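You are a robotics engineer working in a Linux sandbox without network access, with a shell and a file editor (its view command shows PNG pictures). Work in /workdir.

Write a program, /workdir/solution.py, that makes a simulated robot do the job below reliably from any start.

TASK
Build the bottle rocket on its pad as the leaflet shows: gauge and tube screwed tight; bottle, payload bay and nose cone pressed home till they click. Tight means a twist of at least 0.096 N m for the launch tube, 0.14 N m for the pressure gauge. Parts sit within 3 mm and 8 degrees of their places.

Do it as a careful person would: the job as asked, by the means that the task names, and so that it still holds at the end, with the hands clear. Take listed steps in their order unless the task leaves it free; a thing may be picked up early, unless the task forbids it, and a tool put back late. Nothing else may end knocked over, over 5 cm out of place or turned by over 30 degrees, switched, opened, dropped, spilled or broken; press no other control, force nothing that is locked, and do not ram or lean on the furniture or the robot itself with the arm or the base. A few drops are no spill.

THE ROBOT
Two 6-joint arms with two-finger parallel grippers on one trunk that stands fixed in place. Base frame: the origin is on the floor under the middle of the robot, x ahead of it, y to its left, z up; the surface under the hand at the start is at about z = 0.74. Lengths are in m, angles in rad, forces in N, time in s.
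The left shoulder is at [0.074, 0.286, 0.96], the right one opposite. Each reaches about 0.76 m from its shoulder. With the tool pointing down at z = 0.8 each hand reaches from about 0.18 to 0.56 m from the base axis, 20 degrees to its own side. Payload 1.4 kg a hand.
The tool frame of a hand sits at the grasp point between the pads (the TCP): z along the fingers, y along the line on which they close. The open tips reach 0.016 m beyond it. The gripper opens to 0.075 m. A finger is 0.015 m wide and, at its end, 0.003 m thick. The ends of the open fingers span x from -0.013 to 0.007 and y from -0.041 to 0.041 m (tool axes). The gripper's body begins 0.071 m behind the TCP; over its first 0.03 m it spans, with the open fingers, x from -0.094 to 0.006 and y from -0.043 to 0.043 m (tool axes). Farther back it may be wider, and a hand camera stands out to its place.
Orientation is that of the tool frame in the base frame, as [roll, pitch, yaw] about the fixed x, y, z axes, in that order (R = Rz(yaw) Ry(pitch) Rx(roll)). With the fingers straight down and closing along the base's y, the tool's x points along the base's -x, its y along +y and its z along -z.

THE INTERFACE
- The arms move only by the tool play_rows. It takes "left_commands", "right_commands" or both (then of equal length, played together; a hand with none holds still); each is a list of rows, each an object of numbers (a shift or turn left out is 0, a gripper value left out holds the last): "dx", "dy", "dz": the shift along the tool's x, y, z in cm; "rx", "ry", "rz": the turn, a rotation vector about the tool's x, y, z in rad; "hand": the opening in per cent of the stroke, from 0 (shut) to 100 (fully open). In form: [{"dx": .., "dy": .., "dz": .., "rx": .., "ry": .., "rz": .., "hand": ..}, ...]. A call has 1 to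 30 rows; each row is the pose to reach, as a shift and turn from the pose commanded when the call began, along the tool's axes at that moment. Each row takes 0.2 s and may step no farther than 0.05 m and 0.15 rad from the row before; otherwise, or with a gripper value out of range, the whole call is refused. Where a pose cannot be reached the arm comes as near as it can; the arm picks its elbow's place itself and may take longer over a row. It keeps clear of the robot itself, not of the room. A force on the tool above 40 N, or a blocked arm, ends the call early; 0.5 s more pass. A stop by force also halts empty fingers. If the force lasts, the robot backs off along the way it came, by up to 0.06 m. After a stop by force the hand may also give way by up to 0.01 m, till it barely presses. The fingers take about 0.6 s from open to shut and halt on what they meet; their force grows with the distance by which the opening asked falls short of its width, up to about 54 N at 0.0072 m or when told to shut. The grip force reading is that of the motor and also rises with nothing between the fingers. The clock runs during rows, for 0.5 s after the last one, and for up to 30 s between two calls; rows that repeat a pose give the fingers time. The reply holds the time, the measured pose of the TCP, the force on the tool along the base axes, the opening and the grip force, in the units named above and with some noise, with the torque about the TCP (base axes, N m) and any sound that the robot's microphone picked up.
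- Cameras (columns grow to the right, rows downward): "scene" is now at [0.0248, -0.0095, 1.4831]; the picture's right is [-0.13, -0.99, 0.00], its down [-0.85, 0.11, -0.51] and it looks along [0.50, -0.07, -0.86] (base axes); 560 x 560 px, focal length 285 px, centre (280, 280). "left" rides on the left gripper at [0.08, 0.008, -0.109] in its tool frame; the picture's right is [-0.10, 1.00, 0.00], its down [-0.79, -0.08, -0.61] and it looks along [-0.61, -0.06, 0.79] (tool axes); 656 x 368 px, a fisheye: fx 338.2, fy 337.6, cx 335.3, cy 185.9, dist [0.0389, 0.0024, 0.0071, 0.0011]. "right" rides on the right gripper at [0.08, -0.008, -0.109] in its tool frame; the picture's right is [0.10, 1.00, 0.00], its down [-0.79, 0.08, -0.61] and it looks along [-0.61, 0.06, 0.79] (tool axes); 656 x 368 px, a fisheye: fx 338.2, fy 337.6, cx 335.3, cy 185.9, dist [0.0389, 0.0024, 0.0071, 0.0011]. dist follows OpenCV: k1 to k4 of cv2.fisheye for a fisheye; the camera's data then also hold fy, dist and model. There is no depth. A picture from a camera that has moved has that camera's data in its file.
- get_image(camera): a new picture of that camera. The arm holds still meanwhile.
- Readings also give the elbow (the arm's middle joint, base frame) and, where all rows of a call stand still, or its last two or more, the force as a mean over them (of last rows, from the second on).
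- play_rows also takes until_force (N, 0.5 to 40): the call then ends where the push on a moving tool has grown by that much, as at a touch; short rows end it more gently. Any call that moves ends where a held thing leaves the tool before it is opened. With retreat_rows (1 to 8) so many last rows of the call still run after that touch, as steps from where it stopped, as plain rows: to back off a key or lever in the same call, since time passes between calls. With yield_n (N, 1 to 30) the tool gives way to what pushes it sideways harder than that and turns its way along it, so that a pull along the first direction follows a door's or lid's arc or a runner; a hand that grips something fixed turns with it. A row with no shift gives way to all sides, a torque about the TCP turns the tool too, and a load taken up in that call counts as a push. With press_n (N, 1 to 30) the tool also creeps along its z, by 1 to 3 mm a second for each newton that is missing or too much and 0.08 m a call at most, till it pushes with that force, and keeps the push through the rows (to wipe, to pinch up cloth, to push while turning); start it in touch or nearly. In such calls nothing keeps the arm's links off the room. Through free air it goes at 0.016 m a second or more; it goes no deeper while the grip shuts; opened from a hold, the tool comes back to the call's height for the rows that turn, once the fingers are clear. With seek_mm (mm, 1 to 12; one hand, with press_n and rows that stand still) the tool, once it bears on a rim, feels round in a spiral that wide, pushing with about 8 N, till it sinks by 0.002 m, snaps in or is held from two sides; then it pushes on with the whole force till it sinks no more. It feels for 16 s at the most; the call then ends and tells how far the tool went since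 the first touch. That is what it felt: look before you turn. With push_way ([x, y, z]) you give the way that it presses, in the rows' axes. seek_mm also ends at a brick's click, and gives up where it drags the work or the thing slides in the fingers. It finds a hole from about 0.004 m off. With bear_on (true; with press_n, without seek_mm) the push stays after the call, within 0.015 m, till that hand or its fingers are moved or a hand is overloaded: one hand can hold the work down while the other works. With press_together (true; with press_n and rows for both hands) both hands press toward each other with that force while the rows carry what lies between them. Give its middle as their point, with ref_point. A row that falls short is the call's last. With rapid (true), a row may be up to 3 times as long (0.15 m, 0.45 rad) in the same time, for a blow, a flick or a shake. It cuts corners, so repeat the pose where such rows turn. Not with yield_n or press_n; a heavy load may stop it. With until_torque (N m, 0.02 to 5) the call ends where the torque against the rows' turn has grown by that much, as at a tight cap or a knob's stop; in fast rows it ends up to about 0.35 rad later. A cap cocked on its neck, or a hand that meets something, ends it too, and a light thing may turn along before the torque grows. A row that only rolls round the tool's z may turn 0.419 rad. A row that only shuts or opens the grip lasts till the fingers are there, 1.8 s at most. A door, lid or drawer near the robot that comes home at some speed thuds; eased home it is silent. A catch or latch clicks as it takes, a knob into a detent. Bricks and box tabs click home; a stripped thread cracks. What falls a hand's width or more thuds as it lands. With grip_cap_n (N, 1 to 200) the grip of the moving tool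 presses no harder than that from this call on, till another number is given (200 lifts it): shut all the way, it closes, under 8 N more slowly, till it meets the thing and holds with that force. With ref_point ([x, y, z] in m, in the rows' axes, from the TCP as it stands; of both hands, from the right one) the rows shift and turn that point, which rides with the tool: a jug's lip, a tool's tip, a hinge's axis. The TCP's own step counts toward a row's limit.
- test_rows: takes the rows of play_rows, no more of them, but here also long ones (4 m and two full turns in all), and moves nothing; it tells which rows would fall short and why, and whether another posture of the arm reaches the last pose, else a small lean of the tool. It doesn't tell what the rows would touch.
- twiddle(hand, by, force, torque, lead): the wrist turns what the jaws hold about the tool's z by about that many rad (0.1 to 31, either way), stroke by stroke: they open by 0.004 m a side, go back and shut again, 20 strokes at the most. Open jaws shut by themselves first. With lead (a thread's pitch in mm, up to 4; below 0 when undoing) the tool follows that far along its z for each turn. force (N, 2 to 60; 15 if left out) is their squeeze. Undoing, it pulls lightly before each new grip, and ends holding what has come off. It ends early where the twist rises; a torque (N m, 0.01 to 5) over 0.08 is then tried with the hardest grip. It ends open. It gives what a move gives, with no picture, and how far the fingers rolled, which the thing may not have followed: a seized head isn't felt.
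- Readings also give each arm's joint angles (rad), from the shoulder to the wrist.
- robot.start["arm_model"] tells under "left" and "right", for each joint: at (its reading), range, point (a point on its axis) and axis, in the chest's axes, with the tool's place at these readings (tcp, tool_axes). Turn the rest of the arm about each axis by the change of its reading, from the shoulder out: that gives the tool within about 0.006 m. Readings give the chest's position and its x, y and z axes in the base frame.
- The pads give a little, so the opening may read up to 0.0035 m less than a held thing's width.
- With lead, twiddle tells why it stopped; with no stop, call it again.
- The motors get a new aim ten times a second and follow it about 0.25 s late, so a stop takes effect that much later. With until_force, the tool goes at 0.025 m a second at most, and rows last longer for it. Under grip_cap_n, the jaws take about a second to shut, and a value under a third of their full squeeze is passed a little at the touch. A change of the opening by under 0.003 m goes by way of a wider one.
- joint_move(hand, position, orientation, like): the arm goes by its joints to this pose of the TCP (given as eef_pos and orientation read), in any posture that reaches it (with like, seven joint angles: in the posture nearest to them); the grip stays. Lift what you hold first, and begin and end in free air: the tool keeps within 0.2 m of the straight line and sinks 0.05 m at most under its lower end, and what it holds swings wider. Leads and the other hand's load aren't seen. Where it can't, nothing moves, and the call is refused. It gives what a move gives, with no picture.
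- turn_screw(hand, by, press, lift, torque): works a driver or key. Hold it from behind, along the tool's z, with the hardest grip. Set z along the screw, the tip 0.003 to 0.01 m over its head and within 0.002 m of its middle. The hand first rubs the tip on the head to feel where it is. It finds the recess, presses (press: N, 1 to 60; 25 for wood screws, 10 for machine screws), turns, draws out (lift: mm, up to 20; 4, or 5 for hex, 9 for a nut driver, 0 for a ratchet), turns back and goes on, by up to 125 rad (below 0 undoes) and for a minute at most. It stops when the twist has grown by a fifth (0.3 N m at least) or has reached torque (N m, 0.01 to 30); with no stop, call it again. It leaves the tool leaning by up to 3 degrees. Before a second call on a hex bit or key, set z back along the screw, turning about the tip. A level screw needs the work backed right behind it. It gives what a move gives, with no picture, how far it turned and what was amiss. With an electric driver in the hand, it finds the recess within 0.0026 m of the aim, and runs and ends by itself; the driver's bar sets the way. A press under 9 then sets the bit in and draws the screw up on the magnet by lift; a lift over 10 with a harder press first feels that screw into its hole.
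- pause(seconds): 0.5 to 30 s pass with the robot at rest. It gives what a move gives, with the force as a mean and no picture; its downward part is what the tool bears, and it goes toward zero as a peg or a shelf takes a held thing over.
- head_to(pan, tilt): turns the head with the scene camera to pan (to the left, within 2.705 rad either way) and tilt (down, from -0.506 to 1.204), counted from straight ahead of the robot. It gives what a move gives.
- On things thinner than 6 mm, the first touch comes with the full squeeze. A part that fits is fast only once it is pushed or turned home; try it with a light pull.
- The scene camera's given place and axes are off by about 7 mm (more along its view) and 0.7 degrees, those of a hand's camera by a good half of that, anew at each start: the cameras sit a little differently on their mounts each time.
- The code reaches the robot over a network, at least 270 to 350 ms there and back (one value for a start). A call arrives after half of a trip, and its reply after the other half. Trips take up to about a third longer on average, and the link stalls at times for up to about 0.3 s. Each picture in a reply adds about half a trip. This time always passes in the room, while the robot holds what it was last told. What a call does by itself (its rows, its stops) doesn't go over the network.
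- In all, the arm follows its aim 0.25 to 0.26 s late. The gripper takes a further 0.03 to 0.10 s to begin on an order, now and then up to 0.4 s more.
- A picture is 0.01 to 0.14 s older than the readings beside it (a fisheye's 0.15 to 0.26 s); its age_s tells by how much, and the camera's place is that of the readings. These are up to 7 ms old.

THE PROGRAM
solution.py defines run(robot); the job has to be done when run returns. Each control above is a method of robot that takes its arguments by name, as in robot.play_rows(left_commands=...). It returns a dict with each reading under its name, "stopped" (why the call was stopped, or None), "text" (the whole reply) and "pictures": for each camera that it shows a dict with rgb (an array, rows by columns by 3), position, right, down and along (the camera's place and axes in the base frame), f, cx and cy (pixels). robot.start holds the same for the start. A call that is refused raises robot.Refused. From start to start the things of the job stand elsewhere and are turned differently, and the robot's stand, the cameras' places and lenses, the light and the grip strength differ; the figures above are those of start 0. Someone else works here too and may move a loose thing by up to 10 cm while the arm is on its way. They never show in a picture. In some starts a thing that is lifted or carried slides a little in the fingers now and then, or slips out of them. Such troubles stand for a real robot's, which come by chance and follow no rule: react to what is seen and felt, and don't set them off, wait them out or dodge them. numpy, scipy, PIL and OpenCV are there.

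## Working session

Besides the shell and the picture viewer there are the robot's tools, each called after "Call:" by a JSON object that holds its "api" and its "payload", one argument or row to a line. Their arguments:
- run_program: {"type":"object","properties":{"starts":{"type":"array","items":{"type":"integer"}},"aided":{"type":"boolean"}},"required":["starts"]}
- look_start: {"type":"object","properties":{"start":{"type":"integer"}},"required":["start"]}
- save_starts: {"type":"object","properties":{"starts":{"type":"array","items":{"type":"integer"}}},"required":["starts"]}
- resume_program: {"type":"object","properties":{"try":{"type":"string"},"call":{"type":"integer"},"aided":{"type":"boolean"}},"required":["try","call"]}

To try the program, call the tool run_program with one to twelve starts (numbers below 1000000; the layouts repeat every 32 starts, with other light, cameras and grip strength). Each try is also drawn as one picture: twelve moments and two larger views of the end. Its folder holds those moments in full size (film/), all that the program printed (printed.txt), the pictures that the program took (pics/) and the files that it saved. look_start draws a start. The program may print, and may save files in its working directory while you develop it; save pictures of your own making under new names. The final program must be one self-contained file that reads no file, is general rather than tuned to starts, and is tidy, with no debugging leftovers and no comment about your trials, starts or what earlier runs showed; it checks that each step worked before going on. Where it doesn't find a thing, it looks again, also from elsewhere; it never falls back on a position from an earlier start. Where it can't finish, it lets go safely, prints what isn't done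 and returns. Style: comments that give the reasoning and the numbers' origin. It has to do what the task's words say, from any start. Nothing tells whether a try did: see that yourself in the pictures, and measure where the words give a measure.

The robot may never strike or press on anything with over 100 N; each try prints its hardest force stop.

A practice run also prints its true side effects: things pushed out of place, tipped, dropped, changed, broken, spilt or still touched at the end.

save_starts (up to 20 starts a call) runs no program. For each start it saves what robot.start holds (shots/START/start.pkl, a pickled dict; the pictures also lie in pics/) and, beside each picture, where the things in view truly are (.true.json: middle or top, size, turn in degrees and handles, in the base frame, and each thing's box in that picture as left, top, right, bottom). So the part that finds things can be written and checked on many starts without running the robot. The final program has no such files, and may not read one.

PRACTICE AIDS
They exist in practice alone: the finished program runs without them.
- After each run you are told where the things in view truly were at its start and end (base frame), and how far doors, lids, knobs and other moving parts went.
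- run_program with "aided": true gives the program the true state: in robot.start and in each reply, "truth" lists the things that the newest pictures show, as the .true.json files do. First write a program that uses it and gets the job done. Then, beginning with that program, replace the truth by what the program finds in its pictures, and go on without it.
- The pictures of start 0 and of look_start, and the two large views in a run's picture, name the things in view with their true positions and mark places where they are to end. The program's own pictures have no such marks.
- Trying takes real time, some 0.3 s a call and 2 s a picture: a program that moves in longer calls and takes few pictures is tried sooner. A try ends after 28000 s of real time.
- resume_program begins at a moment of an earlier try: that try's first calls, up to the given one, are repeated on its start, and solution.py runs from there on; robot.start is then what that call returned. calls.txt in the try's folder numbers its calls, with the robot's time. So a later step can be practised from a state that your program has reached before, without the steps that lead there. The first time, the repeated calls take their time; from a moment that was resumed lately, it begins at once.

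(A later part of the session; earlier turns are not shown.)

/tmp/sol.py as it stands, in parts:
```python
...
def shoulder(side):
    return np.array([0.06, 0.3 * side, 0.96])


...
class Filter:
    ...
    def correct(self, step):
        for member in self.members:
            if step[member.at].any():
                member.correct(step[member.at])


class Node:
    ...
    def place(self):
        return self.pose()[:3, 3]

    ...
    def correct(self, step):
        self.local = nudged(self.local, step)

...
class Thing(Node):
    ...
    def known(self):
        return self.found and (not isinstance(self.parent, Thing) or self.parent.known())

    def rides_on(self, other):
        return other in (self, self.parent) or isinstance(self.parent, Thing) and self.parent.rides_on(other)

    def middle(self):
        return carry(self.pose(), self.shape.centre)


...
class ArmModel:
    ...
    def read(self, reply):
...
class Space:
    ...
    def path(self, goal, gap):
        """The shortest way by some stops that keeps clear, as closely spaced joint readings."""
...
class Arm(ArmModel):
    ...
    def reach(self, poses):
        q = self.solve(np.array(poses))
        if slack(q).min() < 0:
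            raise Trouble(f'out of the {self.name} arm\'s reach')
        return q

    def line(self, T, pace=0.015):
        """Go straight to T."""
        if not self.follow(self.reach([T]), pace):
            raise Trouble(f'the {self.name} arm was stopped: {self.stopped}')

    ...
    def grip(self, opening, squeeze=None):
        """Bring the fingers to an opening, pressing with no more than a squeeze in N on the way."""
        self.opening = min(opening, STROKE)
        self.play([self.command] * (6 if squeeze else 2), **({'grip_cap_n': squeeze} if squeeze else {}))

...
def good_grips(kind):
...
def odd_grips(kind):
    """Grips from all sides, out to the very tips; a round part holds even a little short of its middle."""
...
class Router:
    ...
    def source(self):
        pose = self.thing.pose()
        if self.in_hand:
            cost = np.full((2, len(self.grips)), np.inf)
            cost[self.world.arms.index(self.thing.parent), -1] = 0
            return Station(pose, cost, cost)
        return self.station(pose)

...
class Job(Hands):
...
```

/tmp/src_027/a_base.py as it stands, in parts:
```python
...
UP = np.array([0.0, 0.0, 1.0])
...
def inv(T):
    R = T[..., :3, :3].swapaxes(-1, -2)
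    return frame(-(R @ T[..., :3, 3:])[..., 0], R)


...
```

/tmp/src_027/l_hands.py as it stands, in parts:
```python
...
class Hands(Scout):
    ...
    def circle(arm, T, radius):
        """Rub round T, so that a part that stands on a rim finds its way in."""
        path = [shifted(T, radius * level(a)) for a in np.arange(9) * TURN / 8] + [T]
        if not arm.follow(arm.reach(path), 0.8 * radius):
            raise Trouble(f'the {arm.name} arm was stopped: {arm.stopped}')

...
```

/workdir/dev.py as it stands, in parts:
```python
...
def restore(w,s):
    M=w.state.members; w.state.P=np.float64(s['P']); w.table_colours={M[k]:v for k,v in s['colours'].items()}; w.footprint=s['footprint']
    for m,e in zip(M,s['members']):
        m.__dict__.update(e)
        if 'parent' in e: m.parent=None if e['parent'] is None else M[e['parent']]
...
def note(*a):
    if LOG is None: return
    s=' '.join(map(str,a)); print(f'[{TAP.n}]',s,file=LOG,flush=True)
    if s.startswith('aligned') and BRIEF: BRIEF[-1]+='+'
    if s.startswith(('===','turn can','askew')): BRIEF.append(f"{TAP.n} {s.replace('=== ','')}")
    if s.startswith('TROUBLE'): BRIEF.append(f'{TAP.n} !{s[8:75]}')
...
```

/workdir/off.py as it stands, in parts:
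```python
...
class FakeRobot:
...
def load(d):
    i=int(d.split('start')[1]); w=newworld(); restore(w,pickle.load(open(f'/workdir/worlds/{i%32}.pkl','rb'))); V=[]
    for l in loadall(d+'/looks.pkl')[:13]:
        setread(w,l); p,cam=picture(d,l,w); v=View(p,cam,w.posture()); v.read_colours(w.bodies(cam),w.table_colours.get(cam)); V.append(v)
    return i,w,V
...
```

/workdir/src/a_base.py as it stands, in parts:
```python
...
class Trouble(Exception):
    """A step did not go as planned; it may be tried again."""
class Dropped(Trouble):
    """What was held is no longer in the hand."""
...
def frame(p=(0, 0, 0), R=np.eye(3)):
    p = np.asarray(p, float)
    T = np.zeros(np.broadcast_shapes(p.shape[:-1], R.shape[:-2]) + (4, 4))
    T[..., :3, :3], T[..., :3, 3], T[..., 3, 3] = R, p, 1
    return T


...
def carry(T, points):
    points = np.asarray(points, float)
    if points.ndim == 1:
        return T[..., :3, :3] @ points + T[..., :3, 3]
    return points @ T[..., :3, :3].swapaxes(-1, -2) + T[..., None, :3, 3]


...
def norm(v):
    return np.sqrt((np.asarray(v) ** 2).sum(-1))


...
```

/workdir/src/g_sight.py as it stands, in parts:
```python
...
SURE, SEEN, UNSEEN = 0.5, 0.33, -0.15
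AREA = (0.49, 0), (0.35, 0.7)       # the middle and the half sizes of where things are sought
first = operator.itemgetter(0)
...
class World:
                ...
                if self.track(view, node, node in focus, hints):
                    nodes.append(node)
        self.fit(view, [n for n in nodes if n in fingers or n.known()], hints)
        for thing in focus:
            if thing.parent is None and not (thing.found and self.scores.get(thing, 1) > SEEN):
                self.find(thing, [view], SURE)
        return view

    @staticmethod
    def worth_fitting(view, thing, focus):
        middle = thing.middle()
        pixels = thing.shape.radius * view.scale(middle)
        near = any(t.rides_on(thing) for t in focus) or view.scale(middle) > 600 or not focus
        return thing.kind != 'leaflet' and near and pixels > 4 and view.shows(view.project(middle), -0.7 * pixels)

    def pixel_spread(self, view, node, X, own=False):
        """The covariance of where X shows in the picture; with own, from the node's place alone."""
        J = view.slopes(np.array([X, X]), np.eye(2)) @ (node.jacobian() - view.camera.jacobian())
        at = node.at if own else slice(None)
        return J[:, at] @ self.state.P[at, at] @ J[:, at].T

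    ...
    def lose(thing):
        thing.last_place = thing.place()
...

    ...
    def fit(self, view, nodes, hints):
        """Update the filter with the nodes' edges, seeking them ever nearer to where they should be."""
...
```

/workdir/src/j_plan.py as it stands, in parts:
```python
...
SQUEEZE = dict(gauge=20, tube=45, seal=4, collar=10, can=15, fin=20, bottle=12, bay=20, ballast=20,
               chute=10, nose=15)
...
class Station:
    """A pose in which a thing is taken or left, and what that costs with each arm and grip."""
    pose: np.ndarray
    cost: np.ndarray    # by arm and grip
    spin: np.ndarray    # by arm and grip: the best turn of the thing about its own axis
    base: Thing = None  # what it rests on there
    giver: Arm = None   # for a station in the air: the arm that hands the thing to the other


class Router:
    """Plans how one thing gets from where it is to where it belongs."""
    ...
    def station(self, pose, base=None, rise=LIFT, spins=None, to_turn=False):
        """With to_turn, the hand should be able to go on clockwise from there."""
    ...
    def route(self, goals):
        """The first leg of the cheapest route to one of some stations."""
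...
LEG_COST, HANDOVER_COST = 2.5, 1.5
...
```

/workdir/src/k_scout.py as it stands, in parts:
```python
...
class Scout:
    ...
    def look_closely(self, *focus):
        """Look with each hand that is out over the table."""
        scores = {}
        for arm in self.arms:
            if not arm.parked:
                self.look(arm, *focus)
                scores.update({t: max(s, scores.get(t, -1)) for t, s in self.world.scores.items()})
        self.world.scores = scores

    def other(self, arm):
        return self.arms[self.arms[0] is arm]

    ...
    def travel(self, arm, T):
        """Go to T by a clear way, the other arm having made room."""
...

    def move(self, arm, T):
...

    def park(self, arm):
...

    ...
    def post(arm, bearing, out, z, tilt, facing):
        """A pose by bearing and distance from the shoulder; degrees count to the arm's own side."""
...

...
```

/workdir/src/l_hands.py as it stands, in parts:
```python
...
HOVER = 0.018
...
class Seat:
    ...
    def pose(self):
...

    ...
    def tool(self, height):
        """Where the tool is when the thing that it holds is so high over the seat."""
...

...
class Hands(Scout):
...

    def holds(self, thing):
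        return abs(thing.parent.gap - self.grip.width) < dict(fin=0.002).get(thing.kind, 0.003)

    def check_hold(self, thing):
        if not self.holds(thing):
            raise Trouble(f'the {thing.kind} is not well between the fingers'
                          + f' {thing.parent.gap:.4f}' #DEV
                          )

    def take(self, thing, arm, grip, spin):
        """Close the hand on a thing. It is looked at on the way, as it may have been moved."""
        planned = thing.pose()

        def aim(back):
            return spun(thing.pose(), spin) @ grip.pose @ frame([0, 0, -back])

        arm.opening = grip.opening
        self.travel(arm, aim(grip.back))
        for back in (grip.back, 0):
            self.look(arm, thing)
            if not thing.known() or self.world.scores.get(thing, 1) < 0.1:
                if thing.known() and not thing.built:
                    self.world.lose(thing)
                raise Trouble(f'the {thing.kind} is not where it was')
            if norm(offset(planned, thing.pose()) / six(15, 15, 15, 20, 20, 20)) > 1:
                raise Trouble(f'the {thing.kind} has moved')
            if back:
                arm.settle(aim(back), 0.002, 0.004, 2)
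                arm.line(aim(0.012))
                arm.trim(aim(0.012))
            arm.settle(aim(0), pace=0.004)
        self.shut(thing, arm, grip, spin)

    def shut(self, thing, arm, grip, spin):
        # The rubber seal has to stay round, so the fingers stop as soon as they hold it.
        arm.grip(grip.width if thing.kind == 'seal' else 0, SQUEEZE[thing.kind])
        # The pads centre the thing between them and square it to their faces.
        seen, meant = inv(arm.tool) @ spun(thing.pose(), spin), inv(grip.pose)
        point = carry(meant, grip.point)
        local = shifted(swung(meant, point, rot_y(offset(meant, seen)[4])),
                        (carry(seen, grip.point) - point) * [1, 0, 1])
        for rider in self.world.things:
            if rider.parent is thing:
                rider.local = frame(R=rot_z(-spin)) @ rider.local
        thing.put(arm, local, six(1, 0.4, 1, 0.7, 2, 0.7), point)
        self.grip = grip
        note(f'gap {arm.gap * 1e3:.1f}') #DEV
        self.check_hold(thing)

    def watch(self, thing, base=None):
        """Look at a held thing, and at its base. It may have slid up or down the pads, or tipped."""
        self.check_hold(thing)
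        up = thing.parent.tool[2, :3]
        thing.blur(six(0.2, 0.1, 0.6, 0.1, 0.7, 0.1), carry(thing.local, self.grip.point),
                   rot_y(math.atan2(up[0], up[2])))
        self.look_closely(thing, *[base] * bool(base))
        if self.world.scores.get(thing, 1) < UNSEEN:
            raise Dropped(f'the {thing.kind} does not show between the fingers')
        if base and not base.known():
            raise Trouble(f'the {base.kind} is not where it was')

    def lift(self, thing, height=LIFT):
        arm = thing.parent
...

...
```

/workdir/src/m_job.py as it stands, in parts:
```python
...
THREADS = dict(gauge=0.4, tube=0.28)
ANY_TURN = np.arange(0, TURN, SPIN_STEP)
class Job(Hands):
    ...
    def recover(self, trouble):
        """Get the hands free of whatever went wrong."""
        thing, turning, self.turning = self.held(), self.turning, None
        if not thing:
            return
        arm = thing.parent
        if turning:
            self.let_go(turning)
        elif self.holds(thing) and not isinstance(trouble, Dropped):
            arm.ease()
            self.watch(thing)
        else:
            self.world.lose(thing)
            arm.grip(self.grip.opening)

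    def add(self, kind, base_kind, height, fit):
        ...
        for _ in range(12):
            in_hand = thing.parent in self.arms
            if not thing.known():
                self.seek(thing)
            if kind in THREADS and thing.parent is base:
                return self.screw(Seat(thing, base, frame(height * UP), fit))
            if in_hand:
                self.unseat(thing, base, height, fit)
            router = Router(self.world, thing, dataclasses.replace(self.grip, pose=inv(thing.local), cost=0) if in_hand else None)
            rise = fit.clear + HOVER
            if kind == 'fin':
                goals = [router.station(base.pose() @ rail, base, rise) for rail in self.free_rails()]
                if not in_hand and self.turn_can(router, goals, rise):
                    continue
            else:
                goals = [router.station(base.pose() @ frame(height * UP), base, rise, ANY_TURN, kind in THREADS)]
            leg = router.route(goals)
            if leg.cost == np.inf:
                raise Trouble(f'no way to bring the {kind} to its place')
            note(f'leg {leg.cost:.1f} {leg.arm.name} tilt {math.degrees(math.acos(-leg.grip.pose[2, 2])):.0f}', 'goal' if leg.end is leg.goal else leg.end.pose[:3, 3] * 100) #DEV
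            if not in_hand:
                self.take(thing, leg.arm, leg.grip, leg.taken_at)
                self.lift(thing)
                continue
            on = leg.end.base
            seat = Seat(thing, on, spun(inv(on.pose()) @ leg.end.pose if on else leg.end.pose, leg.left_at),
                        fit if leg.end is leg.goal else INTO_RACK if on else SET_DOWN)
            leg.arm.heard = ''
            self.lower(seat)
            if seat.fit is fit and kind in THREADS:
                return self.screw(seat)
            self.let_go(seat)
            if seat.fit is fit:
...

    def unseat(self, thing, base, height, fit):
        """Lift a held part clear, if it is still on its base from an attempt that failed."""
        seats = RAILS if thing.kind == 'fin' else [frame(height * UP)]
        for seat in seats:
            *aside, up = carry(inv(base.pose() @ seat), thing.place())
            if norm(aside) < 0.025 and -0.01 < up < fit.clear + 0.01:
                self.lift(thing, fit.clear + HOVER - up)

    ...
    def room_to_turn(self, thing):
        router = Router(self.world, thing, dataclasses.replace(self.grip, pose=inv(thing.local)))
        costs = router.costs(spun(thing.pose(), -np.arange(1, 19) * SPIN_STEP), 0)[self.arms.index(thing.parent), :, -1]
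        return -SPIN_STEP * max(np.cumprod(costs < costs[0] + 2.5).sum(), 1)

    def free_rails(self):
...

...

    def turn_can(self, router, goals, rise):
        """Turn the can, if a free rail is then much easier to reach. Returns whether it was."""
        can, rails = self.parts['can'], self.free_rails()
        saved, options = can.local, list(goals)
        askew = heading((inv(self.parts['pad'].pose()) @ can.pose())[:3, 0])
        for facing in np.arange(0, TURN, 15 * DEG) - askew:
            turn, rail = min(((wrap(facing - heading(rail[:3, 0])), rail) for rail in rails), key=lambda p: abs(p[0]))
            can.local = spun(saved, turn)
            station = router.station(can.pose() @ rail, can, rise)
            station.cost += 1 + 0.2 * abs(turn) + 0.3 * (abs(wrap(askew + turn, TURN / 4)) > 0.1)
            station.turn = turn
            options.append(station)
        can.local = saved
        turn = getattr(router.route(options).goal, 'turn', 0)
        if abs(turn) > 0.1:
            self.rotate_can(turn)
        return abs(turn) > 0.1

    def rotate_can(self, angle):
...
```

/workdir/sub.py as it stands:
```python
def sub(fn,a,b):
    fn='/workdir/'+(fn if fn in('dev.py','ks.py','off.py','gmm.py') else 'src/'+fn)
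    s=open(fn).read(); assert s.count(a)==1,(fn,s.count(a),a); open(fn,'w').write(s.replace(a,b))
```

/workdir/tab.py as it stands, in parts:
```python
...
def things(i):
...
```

```bash
cd /workdir && cat dev.py ks.py off.py build.py && cat src/d_arm_model.py
```

```text
# ------------------------------- development only -------------------------------
import pickle, time, os, sys, traceback
np.set_printoptions(precision=1, suppress=True, linewidth=220)
NAMES={'launch pad':'pad','neck seal':'seal','release collar':'collar','fin can':'can','rocket fin':'fin','ballast weight':'ballast','rolled parachute':'chute','launch tube':'tube','rocket bottle':'bottle','payload bay':'bay','nose cone':'nose','pressure gauge':'gauge','fin holder':'rack','bottle holder':'stand'}
def snapshot(w):
    M=w.state.members; d=[]
    for m in M:
        e={k:v for k,v in m.__dict__.items() if k not in('state','parent','shape','robot','fingers','camera','at')}
        if hasattr(m,'parent'): e['parent']=M.index(m.parent) if m.parent else None
        d.append(e)
    return dict(members=d,P=np.float32(w.state.P),colours={M.index(k):v for k,v in w.table_colours.items()},footprint=w.footprint)
def restore(w,s):
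    M=w.state.members; w.state.P=np.float64(s['P']); w.table_colours={M[k]:v for k,v in s['colours'].items()}; w.footprint=s['footprint']
    for m,e in zip(M,s['members']):
        m.__dict__.update(e)
        if 'parent' in e: m.parent=None if e['parent'] is None else M[e['parent']]
class Tap:
    def __init__(s,robot,n=0): s.robot=robot; s.start=robot.start; s.Refused=robot.Refused; s.n=n; s.truth=None; s.moves=open('moves.pkl','wb'); s.clock=0
    def __getattr__(s,k):
        def call(**kw):
            if s.n>LIMIT or time.time()-T0>60*MINUTES: raise Enough
            r=getattr(s.robot,k)(**kw); s.n+=1; s.clock=r.get('clock',s.clock)
            if k=='get_image': s.truth=r.get('truth')
            if r.get('stopped') or r.get('heard') or 'out of reach' in r['text']:
                extra=[l for l in r['text'].split('\n') if not l.startswith(('clock','left_','right_','chest','head','truth','left joints','right joints','stops so far'))]
                note('  >>',' '.join(extra)[:230])
            return r
        return call
TAP=None; RESUME=None; STOP=None
BRIEF=[]; LOG=None; LIMIT=1300; T0=time.time(); MINUTES=45
class Enough(BaseException): pass
def note(*a):
    if LOG is None: return
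    s=' '.join(map(str,a)); print(f'[{TAP.n}]',s,file=LOG,flush=True)
    if s.startswith('aligned') and BRIEF: BRIEF[-1]+='+'
    if s.startswith(('===','turn can','askew')): BRIEF.append(f"{TAP.n} {s.replace('=== ','')}")
    if s.startswith('TROUBLE'): BRIEF.append(f'{TAP.n} !{s[8:75]}')
_study=World.study
def study(w,picture,camera,focus=(),widely=False):
    if TAP is None: return _study(w,picture,camera,focus,widely)
    pickle.dump(dict(n=TAP.n,world=snapshot(w),pic={k:v for k,v in picture.items() if k!='rgb'},camera=w.state.members.index(camera),focus=[w.state.members.index(t) for t in focus],search=widely,truth=TAP.truth,grip=JOB.grip and JOB.grip.__dict__),LOOKS); LOOKS.flush()
    t=time.process_time(); had=[x for x in w.things if x.found]; v=_study(w,picture,camera,focus,widely); CPU[0]+=time.process_time()-t
    s=f"look {'scene' if camera is w.head_camera else camera.parent.name[0]}"
    for x in w.things:
        if x in focus or x.found!=(x in had):
            s+=f" | {x.kind}{'' if x.found else ' LOST'} {w.scores.get(x,np.nan):.2f}"
            c=[t for t in TAP.truth or [] if NAMES.get(t['name'])==x.kind]
            if c and x.known():
                p=x.middle()+(x.pose()[:3,0]*.01 if x.kind=='pad' else 0); t=min(c,key=lambda t:norm(p-t['centre'])); e=(p-t['centre'])*1e3
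                if x.kind in('pad','rack','stand'): e[2]=0
                s+=f" e{e} t{lean(x.pose())/DEG:.0f}/{t['tilt']}"
    if '|' in s: note(s)
    return v
World.study=study
_play=Arm.play
def play(a,commands,**o):
    r=_play(a,commands,**o)
    if TAP: pickle.dump(dict(n=TAP.n,arm=a.name,rows=len(commands),cmd=commands[-1],read=a.reading,tool=a.tool,q=a.q,lead=a.lead,force=a.force,moment=a.moment,gap=a.gap,opt=o,stopped=a.stopped),TAP.moves); TAP.moves.flush()
    return r
Arm.play=play
def mark(job):
    if TAP: pickle.dump(dict(n=TAP.n,world=snapshot(job.world),grip=job.grip and job.grip.__dict__),MARKS); MARKS.flush(); note('mark')
def done(job,number,kind): return number-5<4-len(job.free_rails()) if kind=='fin' else job.parts[kind].built
def loadall(fn):
    f=open(fn,'rb'); out=[]
    while True:
        try: out.append(pickle.load(f))
        except EOFError: return out
CPU=[0]
def run(robot):
    global TAP,LOOKS,MARKS,JOB,LOG
    LOG=open('log.txt','w')
    LOOKS=open('looks.pkl','wb'); MARKS=open('marks.pkl','wb'); TAP=Tap(robot,RESUME[1] if RESUME else 0); start=robot.start
    if RESUME:
        import glob
        TAP.start=dict(start,pictures=pickle.load(open('/workdir/shots/0/start.pkl','rb'))['pictures'])
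    JOB=job=Job(TAP)
    if RESUME:
        m=[m for m in loadall(f'/workdir/runs/{RESUME[0]}/marks.pkl') if m['n']==RESUME[1]][-1]; restore(job.world,m['world']); job.survey=lambda:None; job.grip=m['grip'] and Grip(**m['grip'])
    try: (STOP or Job.work)(job)
    except (Trouble,Enough) as e: BRIEF.append('END '+repr(e)); traceback.print_exc(file=LOG)
    except Exception: BRIEF.append(traceback.format_exc()[-500:])
    B=[b for i,b in enumerate(BRIEF) if b.split(' ',1)[-1] not in [x.split(' ',1)[-1] for x in BRIEF[max(0,i-2):i]] or 'fin' in b]
    LOG.flush(); print('; '.join(B)[-1300:],f'| cpu {time.process_time():.0f} real {(time.time()-T0)/60:.0f} min')
# kinematic dry run of the job's logic on surveyed worlds
exec(open('/workdir/off.py').read())
LOG=[]
def note(*a): LOG.append(' '.join(map(str,a)))
def mark(j): pass
def done(*a): return False
def one(i):
    LOG.clear(); j=Job(FakeRobot()); w=j.world; restore(w,pickle.load(open(f'/workdir/worlds/{i}.pkl','rb'))); st=dict(calls=0,rows=0,looks=0,turn={})
    for a in w.arms: a.correct(0); a.command=a.reading
    def play(a,commands,**o):
        a.parked=False; st['calls']+=1; st['rows']+=len(commands); T=commands[-1]; a.command=T
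        a.read({f'{a.name}_eef_pos':T[:3,3]-SAG*UP,f'{a.name}_orientation':Rotation.from_matrix(T[:3,:3]).as_euler('xyz'),f'{a.name}_finger_gap':a.opening or st['width'],f'{a.name}_wrist_force':np.zeros(3),f'{a.name}_moment':np.zeros(3)})
        a.heard='snap'; return True
    Arm.play=play
    def shut(t,a,g,s): st['width']=g.width; Hands.shut(j,t,a,g,s)
    def look(*a,**k): st['looks']+=1
    def stroke(seat,angle):
        t=seat.thing
        if st['turn'].get(t,0)>dict(gauge=19,tube=13)[t.kind]: return 0,True
        went,_=Job.stroke(j,seat,angle); st['turn'][t]=st['turn'].get(t,0)-went; st[t.kind]=st.get(t.kind,0)+1; return went,False
    def confirm(seat,*a,**k): t,l=seat.thing,seat.local; t.local=spun(l,heading((inv(l)@t.local)[:3,0])); t.built=True
    j.click_home=lambda s:True; Arm.press=lambda *a:None; j.shut=shut; j.look=look; j.survey=lambda:None; j.stroke=stroke; j.confirm=confirm; t0=time.time(); end='ok'
    try: j.work()
    except Exception as e:
        import traceback; end=repr(e) if isinstance(e,Trouble) else traceback.format_exc()[-330:]
    L=[l for l in LOG if l.startswith(('TROUBLE','turn can','===','leg','helper') if V else ('TROUBLE','turn can')) or l.startswith('leg') and 'goal' not in l]
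    L=[l for k,l in enumerate(L) if l not in L[max(k-1,0):k] or l.startswith('turn')]
    st.pop('turn'); st.pop('width',0)
    return f'{i} {end} {st} {time.time()-t0:.0f}s | '+'; '.join(L).replace('turn can','tc')
V='-v' in sys.argv
if __name__=='__main__':
    from multiprocessing import Pool
    ids=[int(a) for a in sys.argv[1:] if a!='-v'] or sorted(int(f[:-4]) for f in os.listdir('worlds'))
    with Pool(2) as P:
        for s in P.imap(one,ids): print(s[:2200],flush=True)
# offline helpers: exec'd on top of the program's source
import sys,pickle,json,time,os,glob
sys.path.insert(0,'/workdir')
import build as _b
open('/tmp/sol.py','w').write(_b.source(upto=os.environ.get('UPTO','z')))
exec(compile(open('/tmp/sol.py').read(),'/tmp/sol.py','exec'))
from mont import mont
np.set_printoptions(precision=2,suppress=True,linewidth=200)
NAMES={'launch pad':'pad','neck seal':'seal','release collar':'collar','fin can':'can','rocket fin':'fin','ballast weight':'ballast','rolled parachute':'chute','launch tube':'tube','rocket bottle':'bottle','payload bay':'bay','nose cone':'nose','pressure gauge':'gauge','fin holder':'rack','bottle holder':'stand'}
def truepose(t):
    n=NAMES[t['name']]; R=rot_z(t['yaw']*DEG); p=np.array([*t['centre'][:2],t['foot_top_z'][0]])
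    if n=='pad': p=p-R@[0.010,0,0]
    if n=='fin': p=p-R@[0.0275,0,0]
    return n,frame(p,R)
def layout(i):
    import tab; T=tab.things(i%32); out={}
    for k,t in T.items():
        if k!='fins': n,P=truepose(t); out[n]=P
    if 'rack' not in out:
        P=[truepose(t)[1] for t in T['fins']]
        out['rack']=frame([*(np.mean([p[:3,3] for p in P],0)+P[0][:3,0]*.0255)[:2],TABLE],P[0][:3,:3])
    P=out['tube']; out['stand']=frame([*(P[:3,3]-P[:3,0]*.05)[:2],TABLE],P[:3,:3]@rot_z(TURN/2))
    return out
def overlay(w,view,zoom=1,crop=None,gamma=.8):
    im=(255*(np.clip(view.rgb[:,:,::-1],0,255)/255.)**gamma).astype(np.uint8)
    o=np.zeros(2)
    if crop: o=np.array(crop[:2]); im=im[crop[1]:crop[3],crop[0]:crop[2]]
    im=cv2.resize(im,None,fx=zoom,fy=zoom,interpolation=cv2.INTER_CUBIC)
    nodes=[t for t in w.things if t.known()]+(view.camera.parent.fingers if view.camera is not w.head_camera else [])
    for n,(e,c,s) in view.outlines(nodes,w.bodies(view.camera)).items():
        for p,cc in zip(view.project(carry(n.pose(),e[:,:3])),c):
            cv2.circle(im,tuple((((p-o+.5)*zoom-.5)*16).astype(int).tolist()),int(6+4*zoom),(255,255,0) if cc[0]!=cc[1] else (255,0,255),-1,cv2.LINE_AA,4)
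    return im
_d=open('/workdir/dev.py').read()
exec(_d[_d.index('def snapshot'):_d.index('class Tap')]); exec(_d[_d.index('def loadall'):_d.index('CPU=[0]')])
from PIL import Image
class FakeRobot:
    def __init__(s,i=0): s.start=pickle.load(open(f'/workdir/shots/{i}/start.pkl','rb'))
def rundir(r):
    return glob.glob(f'/workdir/runs/{r}')[0] if '_' in str(r) else sorted(glob.glob(f'/workdir/runs/{int(r):03d}_*'))[0]
def newworld():
    r=FakeRobot(); return World(r.start,functools.partial(Arm,r))
def picture(d,l,w):
    cam=w.state.members[l['camera']]; name='scene' if cam is w.head_camera else cam.parent.name
    return dict(l['pic'],rgb=np.array(Image.open(picfiles(d).get(l['n'],f"{d}/pics/000_{name}.png")).convert('RGB'))),cam
@functools.lru_cache(None)
def picfiles(d):
    calls=[int(x.split()[0]) for x in open(d+'/calls.txt') if 'get_image' in x]
    fs=sorted((f for f in glob.glob(d+'/pics/*.png') if not os.path.basename(f).startswith('000')),key=lambda f:int(os.path.basename(f).split('_')[0]))
    return dict(zip(calls[::-1],fs[::-1]))
def replay(d,l,w=None):
    """restore the world before a logged look, and redo it"""
    w=w or newworld(); restore(w,l['world']); p,cam=picture(d,l,w); M=w.state.members
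    return w,w.study(p,cam,[M[k] for k in l['focus']],l['search'])
def setread(w,l):
    M=w.state.members
    for a in w.arms:
        e=l['world']['members'][M.index(a)]; T=e['reading']
        a.read({f'{a.name}_eef_pos':T[:3,3],f'{a.name}_orientation':Rotation.from_matrix(T[:3,:3]).as_euler('xyz'),f'{a.name}_finger_gap':e['gap'],f'{a.name}_wrist_force':e['force'],f'{a.name}_moment':e['moment']})
    w.head.local=l['world']['members'][M.index(w.head)]['local']
def note(*a): pass
def rerun(d,each=None):
    """redo the survey of a run with the present code"""
    L=loadall(d+'/looks.pkl'); r=FakeRobot(); r.head_to=lambda **k:None; j=Job(r); w=j.world; M=w.state.members; it=iter(L); j.views=[]
    for a in w.arms: a.camera.local=L[0]['world']['members'][M.index(a.camera)]['local']
    def look(arm=None,*focus,widely=False):
        l=next(it); setread(w,l); p,cam=picture(d,l,w); v=w.study(p,cam,focus,widely); j.views.append(v)
        if each: each(w,v,l)
        return v
    j.look=j.look_from_above=look; j.travel=j.park=lambda *a,**k:None; j.survey()
    return j
def errors(w,i):
    L=layout(i); out={}
    for k,T in L.items():
        t=w.parts[k]
        out[k]=(t.place()-T[:3,3])*1e3 if t.known() else None
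    return out
def load(d):
    i=int(d.split('start')[1]); w=newworld(); restore(w,pickle.load(open(f'/workdir/worlds/{i%32}.pkl','rb'))); V=[]
    for l in loadall(d+'/looks.pkl')[:13]:
        setread(w,l); p,cam=picture(d,l,w); v=View(p,cam,w.posture()); v.read_colours(w.bodies(cam),w.table_colours.get(cam)); V.append(v)
    return i,w,V
def atlook(r,n):
    """a Job whose world is as it was just after the look at call n"""
    d=rundir(r); l=[l for l in loadall(d+'/looks.pkl') if l['n']==n][0]; j=Job(FakeRobot()); w,v=replay(d,l,j.world); j.view=v
    if l.get('grip'): j.grip=Grip(**l['grip'])
    return j
def show(r,ns,out='v/a.png',cols=2,after=True,zoom=1,crop=None):
    d=rundir(r); L=loadall(d+'/looks.pkl'); ims=[]
    for l in L:
        if l['n'] in ns:
            w,v=replay(d,l); im=overlay(w,v,zoom,crop); im=cv2.resize(im,(656,368)) if im.shape[0]==560 and not crop else im
            cv2.putText(im,str(l['n']),(5,20),0,.6,(0,255,0),2); ims.append(im)
    ims+=[ims[0]*0]*(-len(ims)%cols)
    cv2.imwrite(out,np.vstack([np.hstack(ims[k:k+cols]) for k in range(0,len(ims),cols)]))
import sys,glob,re,os
def source(dev=True,upto='z'):
    out=''
    for f in sorted(glob.glob('/workdir/src/[a-z]_*.py')):
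        if os.path.basename(f)[0]>upto: continue
        out+=open(f).read()
    out=out.replace('#SHADES\n',open('/workdir/src/shades.txt').read())
    if not dev: out=''.join(l for l in out.splitlines(True) if '#DEV' not in l)
    return out
if __name__=='__main__':
    final='final' in sys.argv
    s=source(not final)
    if not final:
        s+=open('/workdir/dev.py').read()
        for extra in sys.argv[1:]: s+=open(extra).read()
    open('/workdir/solution.py','w').write(s); compile(s,'solution.py','exec'); print(len(s.splitlines()),'lines')


# ---------------------------------------------------------------------------
# The arms' kinematics
# ---------------------------------------------------------------------------

# Link lengths and joint ranges are those of robot.start["arm_model"]. The angles here are the
# right arm's six moving joints; the left arm is the same arm on the other side.
DOWN = np.diag([-1.0, 1.0, -1.0])
UPPER_ARM, FOREARM, WRIST_LINK = 0.264, np.array([0.245, 0, 0.06]), 0.074
WRIST = np.array([-0.044, 0, -0.1663])      # where the last two axes meet, in the tool's frame
# The elbow is kept from straightening fully, and from folding the hand into the upper arm.
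JOINT_LOW = np.array([-1.9, -1.51, 0.36, -1.51, 0.35, -2.03])
JOINT_HIGH = np.array([1.9, 2.03, 2.66, 1.51, 2.79, 2.03])


def shoulder(side):
    return np.array([0.06, 0.3 * side, 0.96])


def pointing(yaw, tilt):
    """The tool's axes with the fingers leaning from straight down by tilt, toward yaw."""
    return rot_z(yaw) @ rot_y(-tilt) @ DOWN


def forward(side, q):
    """A point on each joint's axis, these axes, and the tool's pose."""
    q = np.moveaxis(q, -1, 0)
    R0 = rot_z(q[0])
    R1, R2 = R0 @ rot_y(q[1]), R0 @ rot_y(q[1] + q[2] - TURN / 4)
    R3 = R0 @ rot_y(q[1] + q[2] + q[3] - TURN / 2)
    R4 = R3 @ rot_x(TURN / 4 - q[4])
    R5 = R4 @ rot_z(-q[5]) @ DOWN
    links = [shoulder(side) + 0 * R0[..., 0], 0.02 * R0[..., 0], UPPER_ARM * R1[..., 2],
             R2 @ FOREARM, -WRIST_LINK * R3[..., 2], 0 * R0[..., 0]]
    points = np.cumsum(np.stack(links, -2), -2)
    axes = np.stack([R0[..., 2], R0[..., 1], R0[..., 1], R0[..., 1], -R3[..., 0], R5[..., 2]], -2)
    return points, axes, frame(points[..., 5, :] - R5 @ WRIST, R5)


def inverse(side, T):
    """The joint angles for a pose of the tool; out of reach, the elbow comes out straight."""
    wrist = carry(T, WRIST) - shoulder(side)
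    q0 = heading(wrist)
    M = rot_z(-q0) @ T[..., :3, :3] @ DOWN
    pitch = np.arctan2(M[..., 0, 2], M[..., 2, 2])
    aside = -np.arcsin(np.clip(M[..., 1, 2], -1, 1))
    N = rot_x(-aside) @ rot_y(-pitch) @ M
    out = norm(wrist[..., :2]) - 0.02 + WRIST_LINK * np.sin(pitch)
    high = wrist[..., 2] + WRIST_LINK * np.cos(pitch)
    a, b = UPPER_ARM, norm(FOREARM)
    bend = np.arccos(np.clip((out ** 2 + high ** 2 - a * a - b * b) / (2 * a * b), -1, 1))
    q1 = np.arctan2(out, high) - np.arctan2(b * np.sin(bend), a + b * np.cos(bend))
    q2 = bend + math.atan2(FOREARM[2], FOREARM[0])
    return np.stack([q0, q1, q2, pitch - q1 - q2 + TURN / 2, TURN / 4 - aside,
                     -heading(N[..., 0])], -1)


def slack(q):
    """How far the nearest joint is from the end of its range."""
    return np.minimum(q - JOINT_LOW, JOINT_HIGH - q).min(-1)


def weight_torques(q):
    """Roughly the torques, in N m, that the arm's own weight puts on joints 1 to 4."""
    _, q1, q2, q3, q4, _ = np.moveaxis(q, -1, 0)
    pitch = q1 + q2 + q3 - TURN / 2
    third = -np.sin(pitch) * (0.8 + 0.53 * np.sin(q4))
    second = third + 17.6 * (FOREARM[0] * np.sin(q1 + q2) - FOREARM[2] * np.cos(q1 + q2))
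    return np.stack([second + 7.5 * np.sin(q1), second, third,
                     0.53 * np.cos(pitch) * np.cos(q4)], -1)
```

```bash
cd /workdir && cat > /tmp/e1.py <<'EOF'
from sub import sub
sub('l_hands.py','''    def holds(self, thing):
        return abs(thing.parent.gap - self.grip.width) < dict(fin=0.002).get(thing.kind, 0.003)

    def check_hold(self, thing):
        if not self.holds(thing):
            raise Trouble(f'the {thing.kind} is not well between the fingers'
                          + f' {thing.parent.gap:.4f}' #DEV
                          )
''','''    @staticmethod
    def holds(arm, grip):
        """Whether the fingers have stopped where the thing's width should stop them."""
        return abs(arm.gap - grip.width) < min(0.003, 0.6 * grip.width)
''')
sub('l_hands.py','''            if not thing.known() or self.world.scores.get(thing, 1) < 0.1:
                if thing.known() and not thing.built:
                    self.world.lose(thing)
                raise Trouble(f'the {thing.kind} is not where it was')
''','''            if not thing.known() or self.world.scores.get(thing, 1) < (0.1 if thing.parent else 0.2):
                self.doubt(thing)
                if thing.parent not in self.arms:
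                    raise Trouble(f'the {thing.kind} is not where it was')
''')
sub('l_hands.py','''    def shut(self, thing, arm, grip, spin):
        # The rubber seal has to stay round, so the fingers stop as soon as they hold it.
        arm.grip(grip.width if thing.kind == 'seal' else 0, SQUEEZE[thing.kind])
''','''    def doubt(self, thing):
        """Have a thing sought anew, unless it is in the other hand or on the pad."""
        if thing.known() and thing.parent not in self.arms and not thing.rides_on(self.parts['pad']):
            self.world.lose(thing)

    def shut(self, thing, arm, grip, spin):
        # The rubber seal has to stay round, so the fingers stop as soon as they hold it.
        arm.grip(grip.width if thing.kind == 'seal' else 0, SQUEEZE[thing.kind])
        note(f'gap {arm.gap * 1e3:.1f}') #DEV
        if not self.holds(arm, grip):
            self.release(arm, grip)
            self.doubt(thing)
            raise Trouble(f'the {thing.kind} is not well between the fingers')
''')
sub('l_hands.py','''        self.grip = grip
        note(f'gap {arm.gap * 1e3:.1f}') #DEV
        self.check_hold(thing)
''','''        self.grip = grip

    @staticmethod
    def release(arm, grip):
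        arm.grip(grip.opening)
        arm.line(arm.tool @ frame([0, 0, -grip.back]), 0.012)

    def hand_over(self, thing, tool, grip, spin):
        """Hold a thing out at a pose of the tool, and take it from there with the other hand."""
        giver, held_by = thing.parent, self.grip
        self.travel(giver, tool)
        self.watch(thing)
        self.take(thing, self.other(giver), grip, spin)
        self.release(giver, held_by)
        self.park(giver)
        self.watch(thing)
''')
sub('l_hands.py','''        self.check_hold(thing)
        up = thing.parent.tool[2, :3]
''','''        if not self.holds(thing.parent, self.grip):
            raise Dropped(f'the {thing.kind} is no longer between the fingers')
        up = thing.parent.tool[2, :3]
''')
sub('k_scout.py','''        if not arm.parked:
            self.move(arm, self.post(arm, 65''','''        if not arm.parked and not any(thing.parent is arm for thing in self.world.things):
            self.move(arm, self.post(arm, 65''')
sub('m_job.py','''        elif self.holds(thing) and not''','''        elif self.holds(arm, self.grip) and not''')
sub('m_job.py','''            router = Router(self.world, thing, dataclasses.replace(self.grip, pose=inv(thing.local), cost=0) if in_hand else None)
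            rise = fit.clear + HOVER
            if kind == 'fin':
                goals = [router.station(base.pose() @ rail, base, rise) for rail in self.free_rails()]
                if not in_hand and self.turn_can(router, goals, rise):
                    continue
            else:
                goals = [router.station(base.pose() @ frame(height * UP), base, rise, ANY_TURN, kind in THREADS)]
            leg = router.route(goals)
            if leg.cost == np.inf:
                raise Trouble(f'no way to bring the {kind} to its place')
            note(f'leg {leg.cost:.1f} {leg.arm.name} tilt {math.degrees(math.acos(-leg.grip.pose[2, 2])):.0f}', 'goal' if leg.end is leg.goal else leg.end.pose[:3, 3] * 100) #DEV
            if not in_hand:
                self.take(thing, leg.arm, leg.grip, leg.taken_at)
                self.lift(thing)
                continue
''','''            leg = self.next_leg(thing, base, height, fit)
            note(f'leg {leg.cost:.1f} {leg.arm.name} tilt {math.degrees(math.acos(-leg.grip.pose[2, 2])):.0f}', 'goal' if leg.end is leg.goal else 'air' if leg.meeting else leg.end.pose[:3, 3] * 100) #DEV
            if not in_hand and abs(leg.goal.turn) > 0.1:
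                self.rotate_can(leg.goal.turn)
                continue
            if not in_hand:
                self.take(thing, leg.arm, leg.grip, leg.taken_at)
                self.lift(thing)
                continue
            if leg.meeting:
                self.hand_over(thing, *leg.meeting)
                continue
''')
sub('m_job.py','''    def unseat(self''','''    def next_leg(self, thing, base, height, fit):
        """Plan a part's route. Odd grips are thought of only if the good ones won't do well."""
        in_hand, rise, legs = thing.parent in self.arms, fit.clear + HOVER, []
        for odd in (False, True):
            router = Router(self.world, thing, self.grip if in_hand else None, odd)
            if thing.kind == 'fin':
                goals = [router.station(base.pose() @ rail, base, rise) for rail in self.free_rails()]
                goals += [] if in_hand else self.turned_rails(router, rise)
            else:
                goals = [router.station(base.pose() @ frame(height * UP), base, rise, ANY_TURN,
                                        thing.kind in THREADS)]
            legs.append(router.route(goals))
            if in_hand or legs[0].cost < 5 * LEG_COST:
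                break
        leg = min(legs, key=lambda leg: leg.cost)
        if leg.cost == np.inf:
            raise Trouble(f'no way to bring the {thing.kind} to its place')
        return leg

    def unseat(self''')
sub('m_job.py','''        router = Router(self.world, thing, dataclasses.replace(self.grip, pose=inv(thing.local)))
''','''        router = Router(self.world, thing, self.grip)
''')
sub('m_job.py','''    def turn_can(self, router, goals, rise):
        """Turn the can, if a free rail is then much easier to reach. Returns whether it was."""
        can, rails = self.parts['can'], self.free_rails()
        saved, options = can.local, list(goals)
''','''    def turned_rails(self, router, rise):
        """The stations that a fin could go to if the can, which is loose, were turned first."""
        can, rails = self.parts['can'], self.free_rails()
        saved, options = can.local, []
''')
sub('m_job.py','''        can.local = saved
        turn = getattr(router.route(options).goal, 'turn', 0)
        if abs(turn) > 0.1:
            self.rotate_can(turn)
        return abs(turn) > 0.1
''','''        can.local = saved
        return options
''')
sub('j_plan.py','''    giver: Arm = None   # for a station in the air: the arm that hands the thing to the other
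''','''    giver: Arm = None   # for a station in the air: the arm that hands the thing to the other
    turn: float = 0     # how far the base has to be turned first
''')
sub('g_sight.py','AREA = (0.49, 0), (0.35, 0.7) ','AREA = (0.515, 0), (0.325, 0.7) ')
EOF
python3 /tmp/e1.py && grep -n "check_hold\|self.holds\|turn_can" src/*.py ks.py dev.py fall.py; python3 - <<'EOF'
import sys; sys.path.insert(0,'/workdir')
import tab
xs=[]
for i in range(32):
    T=tab.things(i)
    for k,t in T.items():
        if k!='fins': xs.append((t['centre'][0],t['centre'][1],i,k))
print(sorted(xs)[:5], sorted(xs)[-3:], sorted(xs,key=lambda t:t[1])[:2], sorted(xs,key=lambda t:t[1])[-2:])
EOF
export OMP_NUM_THREADS=1 OPENBLAS_NUM_THREADS=1; nproc; time timeout 570 python3 ks.py
```

```text
src/l_hands.py:103:        if not self.holds(arm, grip):
src/l_hands.py:135:        if not self.holds(thing.parent, self.grip):
src/m_job.py:59:        elif self.holds(arm, self.grip) and not isinstance(trouble, Dropped):
[(0.184, -0.022, 1, 'rolled parachute'), (0.187, -0.003, 24, 'release collar'), (0.2, -0.182, 24, 'ballast weight'), (0.201, 0.229, 22, 'neck seal'), (0.204, -0.282, 1, 'ballast weight')] [(0.741, 0.075, 14, 'launch tube'), (0.745, 0.137, 27, 'release collar'), (0.771, 0.334, 23, 'pressure gauge')] [(0.405, -0.514, 14, 'ballast weight'), (0.469, -0.503, 29, 'nose cone')] [(0.491, 0.496, 5, 'pressure gauge'), (0.565, 0.545, 26, 'fin can')]
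1
1 Trouble('no way to bring the chute to its place') {'calls': 367, 'rows': 2158, 'looks': 139, 'gauge': 7, 'tube': 5} 50s | tc 90; TROUBLE no way to bring the chute to its place
5 Trouble('no way to bring the collar to its place') {'calls': 172, 'rows': 1173, 'looks': 52, 'gauge': 13, 'tube': 5} 13s | TROUBLE no way to bring the collar to its place
9 ok {'calls': 584, 'rows': 2829, 'looks': 197, 'gauge': 28, 'tube': 7} 8s | tc -90; tc -90; tc -90
11 ok {'calls': 437, 'rows': 2520, 'looks': 165, 'gauge': 9, 'tube': 6} 11s | tc -130; tc -90
14 ok {'calls': 445, 'rows': 2503, 'looks': 169, 'gauge': 7, 'tube': 7} 13s | tc 110; leg 9.1 right tilt 15 [39.  8. 74.]; leg 6.5 right tilt 15 [39.  8. 74.]
17 Trouble('no way to bring the seal to its place') {'calls': 124, 'rows': 1102, 'looks': 37, 'gauge': 7, 'tube': 6} 13s | TROUBLE no way to bring the seal to its place
22 ok {'calls': 424, 'rows': 2471, 'looks': 164, 'gauge': 7, 'tube': 5} 12s | leg 8.8 right tilt 15 [27.  2. 74.]; leg 5.2 right tilt 15 [27.  2. 74.]; tc 70
23 Trouble('no way to bring the gauge to its place') {'calls': 0, 'rows': 0, 'looks': 0} 15s | TROUBLE no way to bring the gauge to its place
24 ok {'calls': 421, 'rows': 2482, 'looks': 162, 'gauge': 7, 'tube': 5} 11s | tc -100; tc -90
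28 ok {'calls': 396, 'rows': 2463, 'looks': 156, 'gauge': 7, 'tube': 5} 11s | 
real	1m23.994s
user	2m33.961s
sys	0m1.047s
```

```bash
cd /workdir && python3 - <<'EOF'
from sub import sub
sub('g_sight.py','AREA = (0.515, 0), (0.325, 0.7) ','AREA = (0.505, 0), (0.335, 0.7) ')
EOF
cat > why.py <<'EOF'
exec(open('/workdir/off.py').read())
def world(i):
    j=Job(FakeRobot()); w=j.world; restore(w,pickle.load(open(f'/workdir/worlds/{i}.pkl','rb')))
    for a in w.arms: a.correct(0); a.command=a.reading
    return j,w
def topview(w,out,size=900):
    im=np.full((size*2//3+60,size,3),255,np.uint8)
    def px(p): return (int(size/2-p[1]*size/1.3),int((0.92-p[0])*size/1.3))
    for t in w.things:
        if not t.known(): continue
        P=carry(t.pose(),t.shape.corners); h=cv2.convexHull(np.array([px(p) for p in P]))
        cv2.polylines(im,[h],True,(0,0,0),1); cv2.putText(im,t.kind,px(t.middle()),0,.4,(0,0,255),1)
    for s in (1,-1): cv2.circle(im,px(shoulder(s)),6,(255,0,0),-1)
    cv2.line(im,px((.165,-.44)),px((.165,.44)),(255,0,0),1)
    return im
if __name__=='__main__':
    ims=[]
    for i,k in ((5,'collar'),(17,'seal'),(23,'gauge'),(1,'chute')):
        j,w=world(i); t=w.parts[k]; ims.append(topview(w,None,700))
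        r=Router(w,t); r.grips=odd_grips(k)+good_grips(k); c=r.source().cost
        print(i,k,t.place(),[round(float(norm((t.place()-shoulder(s))[:2])),3) for s in (1,-1)],np.isfinite(c).sum(),c.min())
    cv2.imwrite('v/a.png',np.vstack([np.hstack(ims[:2]),np.hstack(ims[2:])]))
EOF
export OMP_NUM_THREADS=1 OPENBLAS_NUM_THREADS=1; python3 why.py
```

```text
5 collar [0.72 0.18 0.74] [0.671, 0.815] 0 inf
17 seal [ 0.73 -0.01  0.74] [0.734, 0.726] 0 inf
23 gauge [0.78 0.33 0.74] [0.721, 0.959] 0 inf
1 chute [ 0.18 -0.02  0.74] [0.343, 0.306] 60 0.045758865523380404
```

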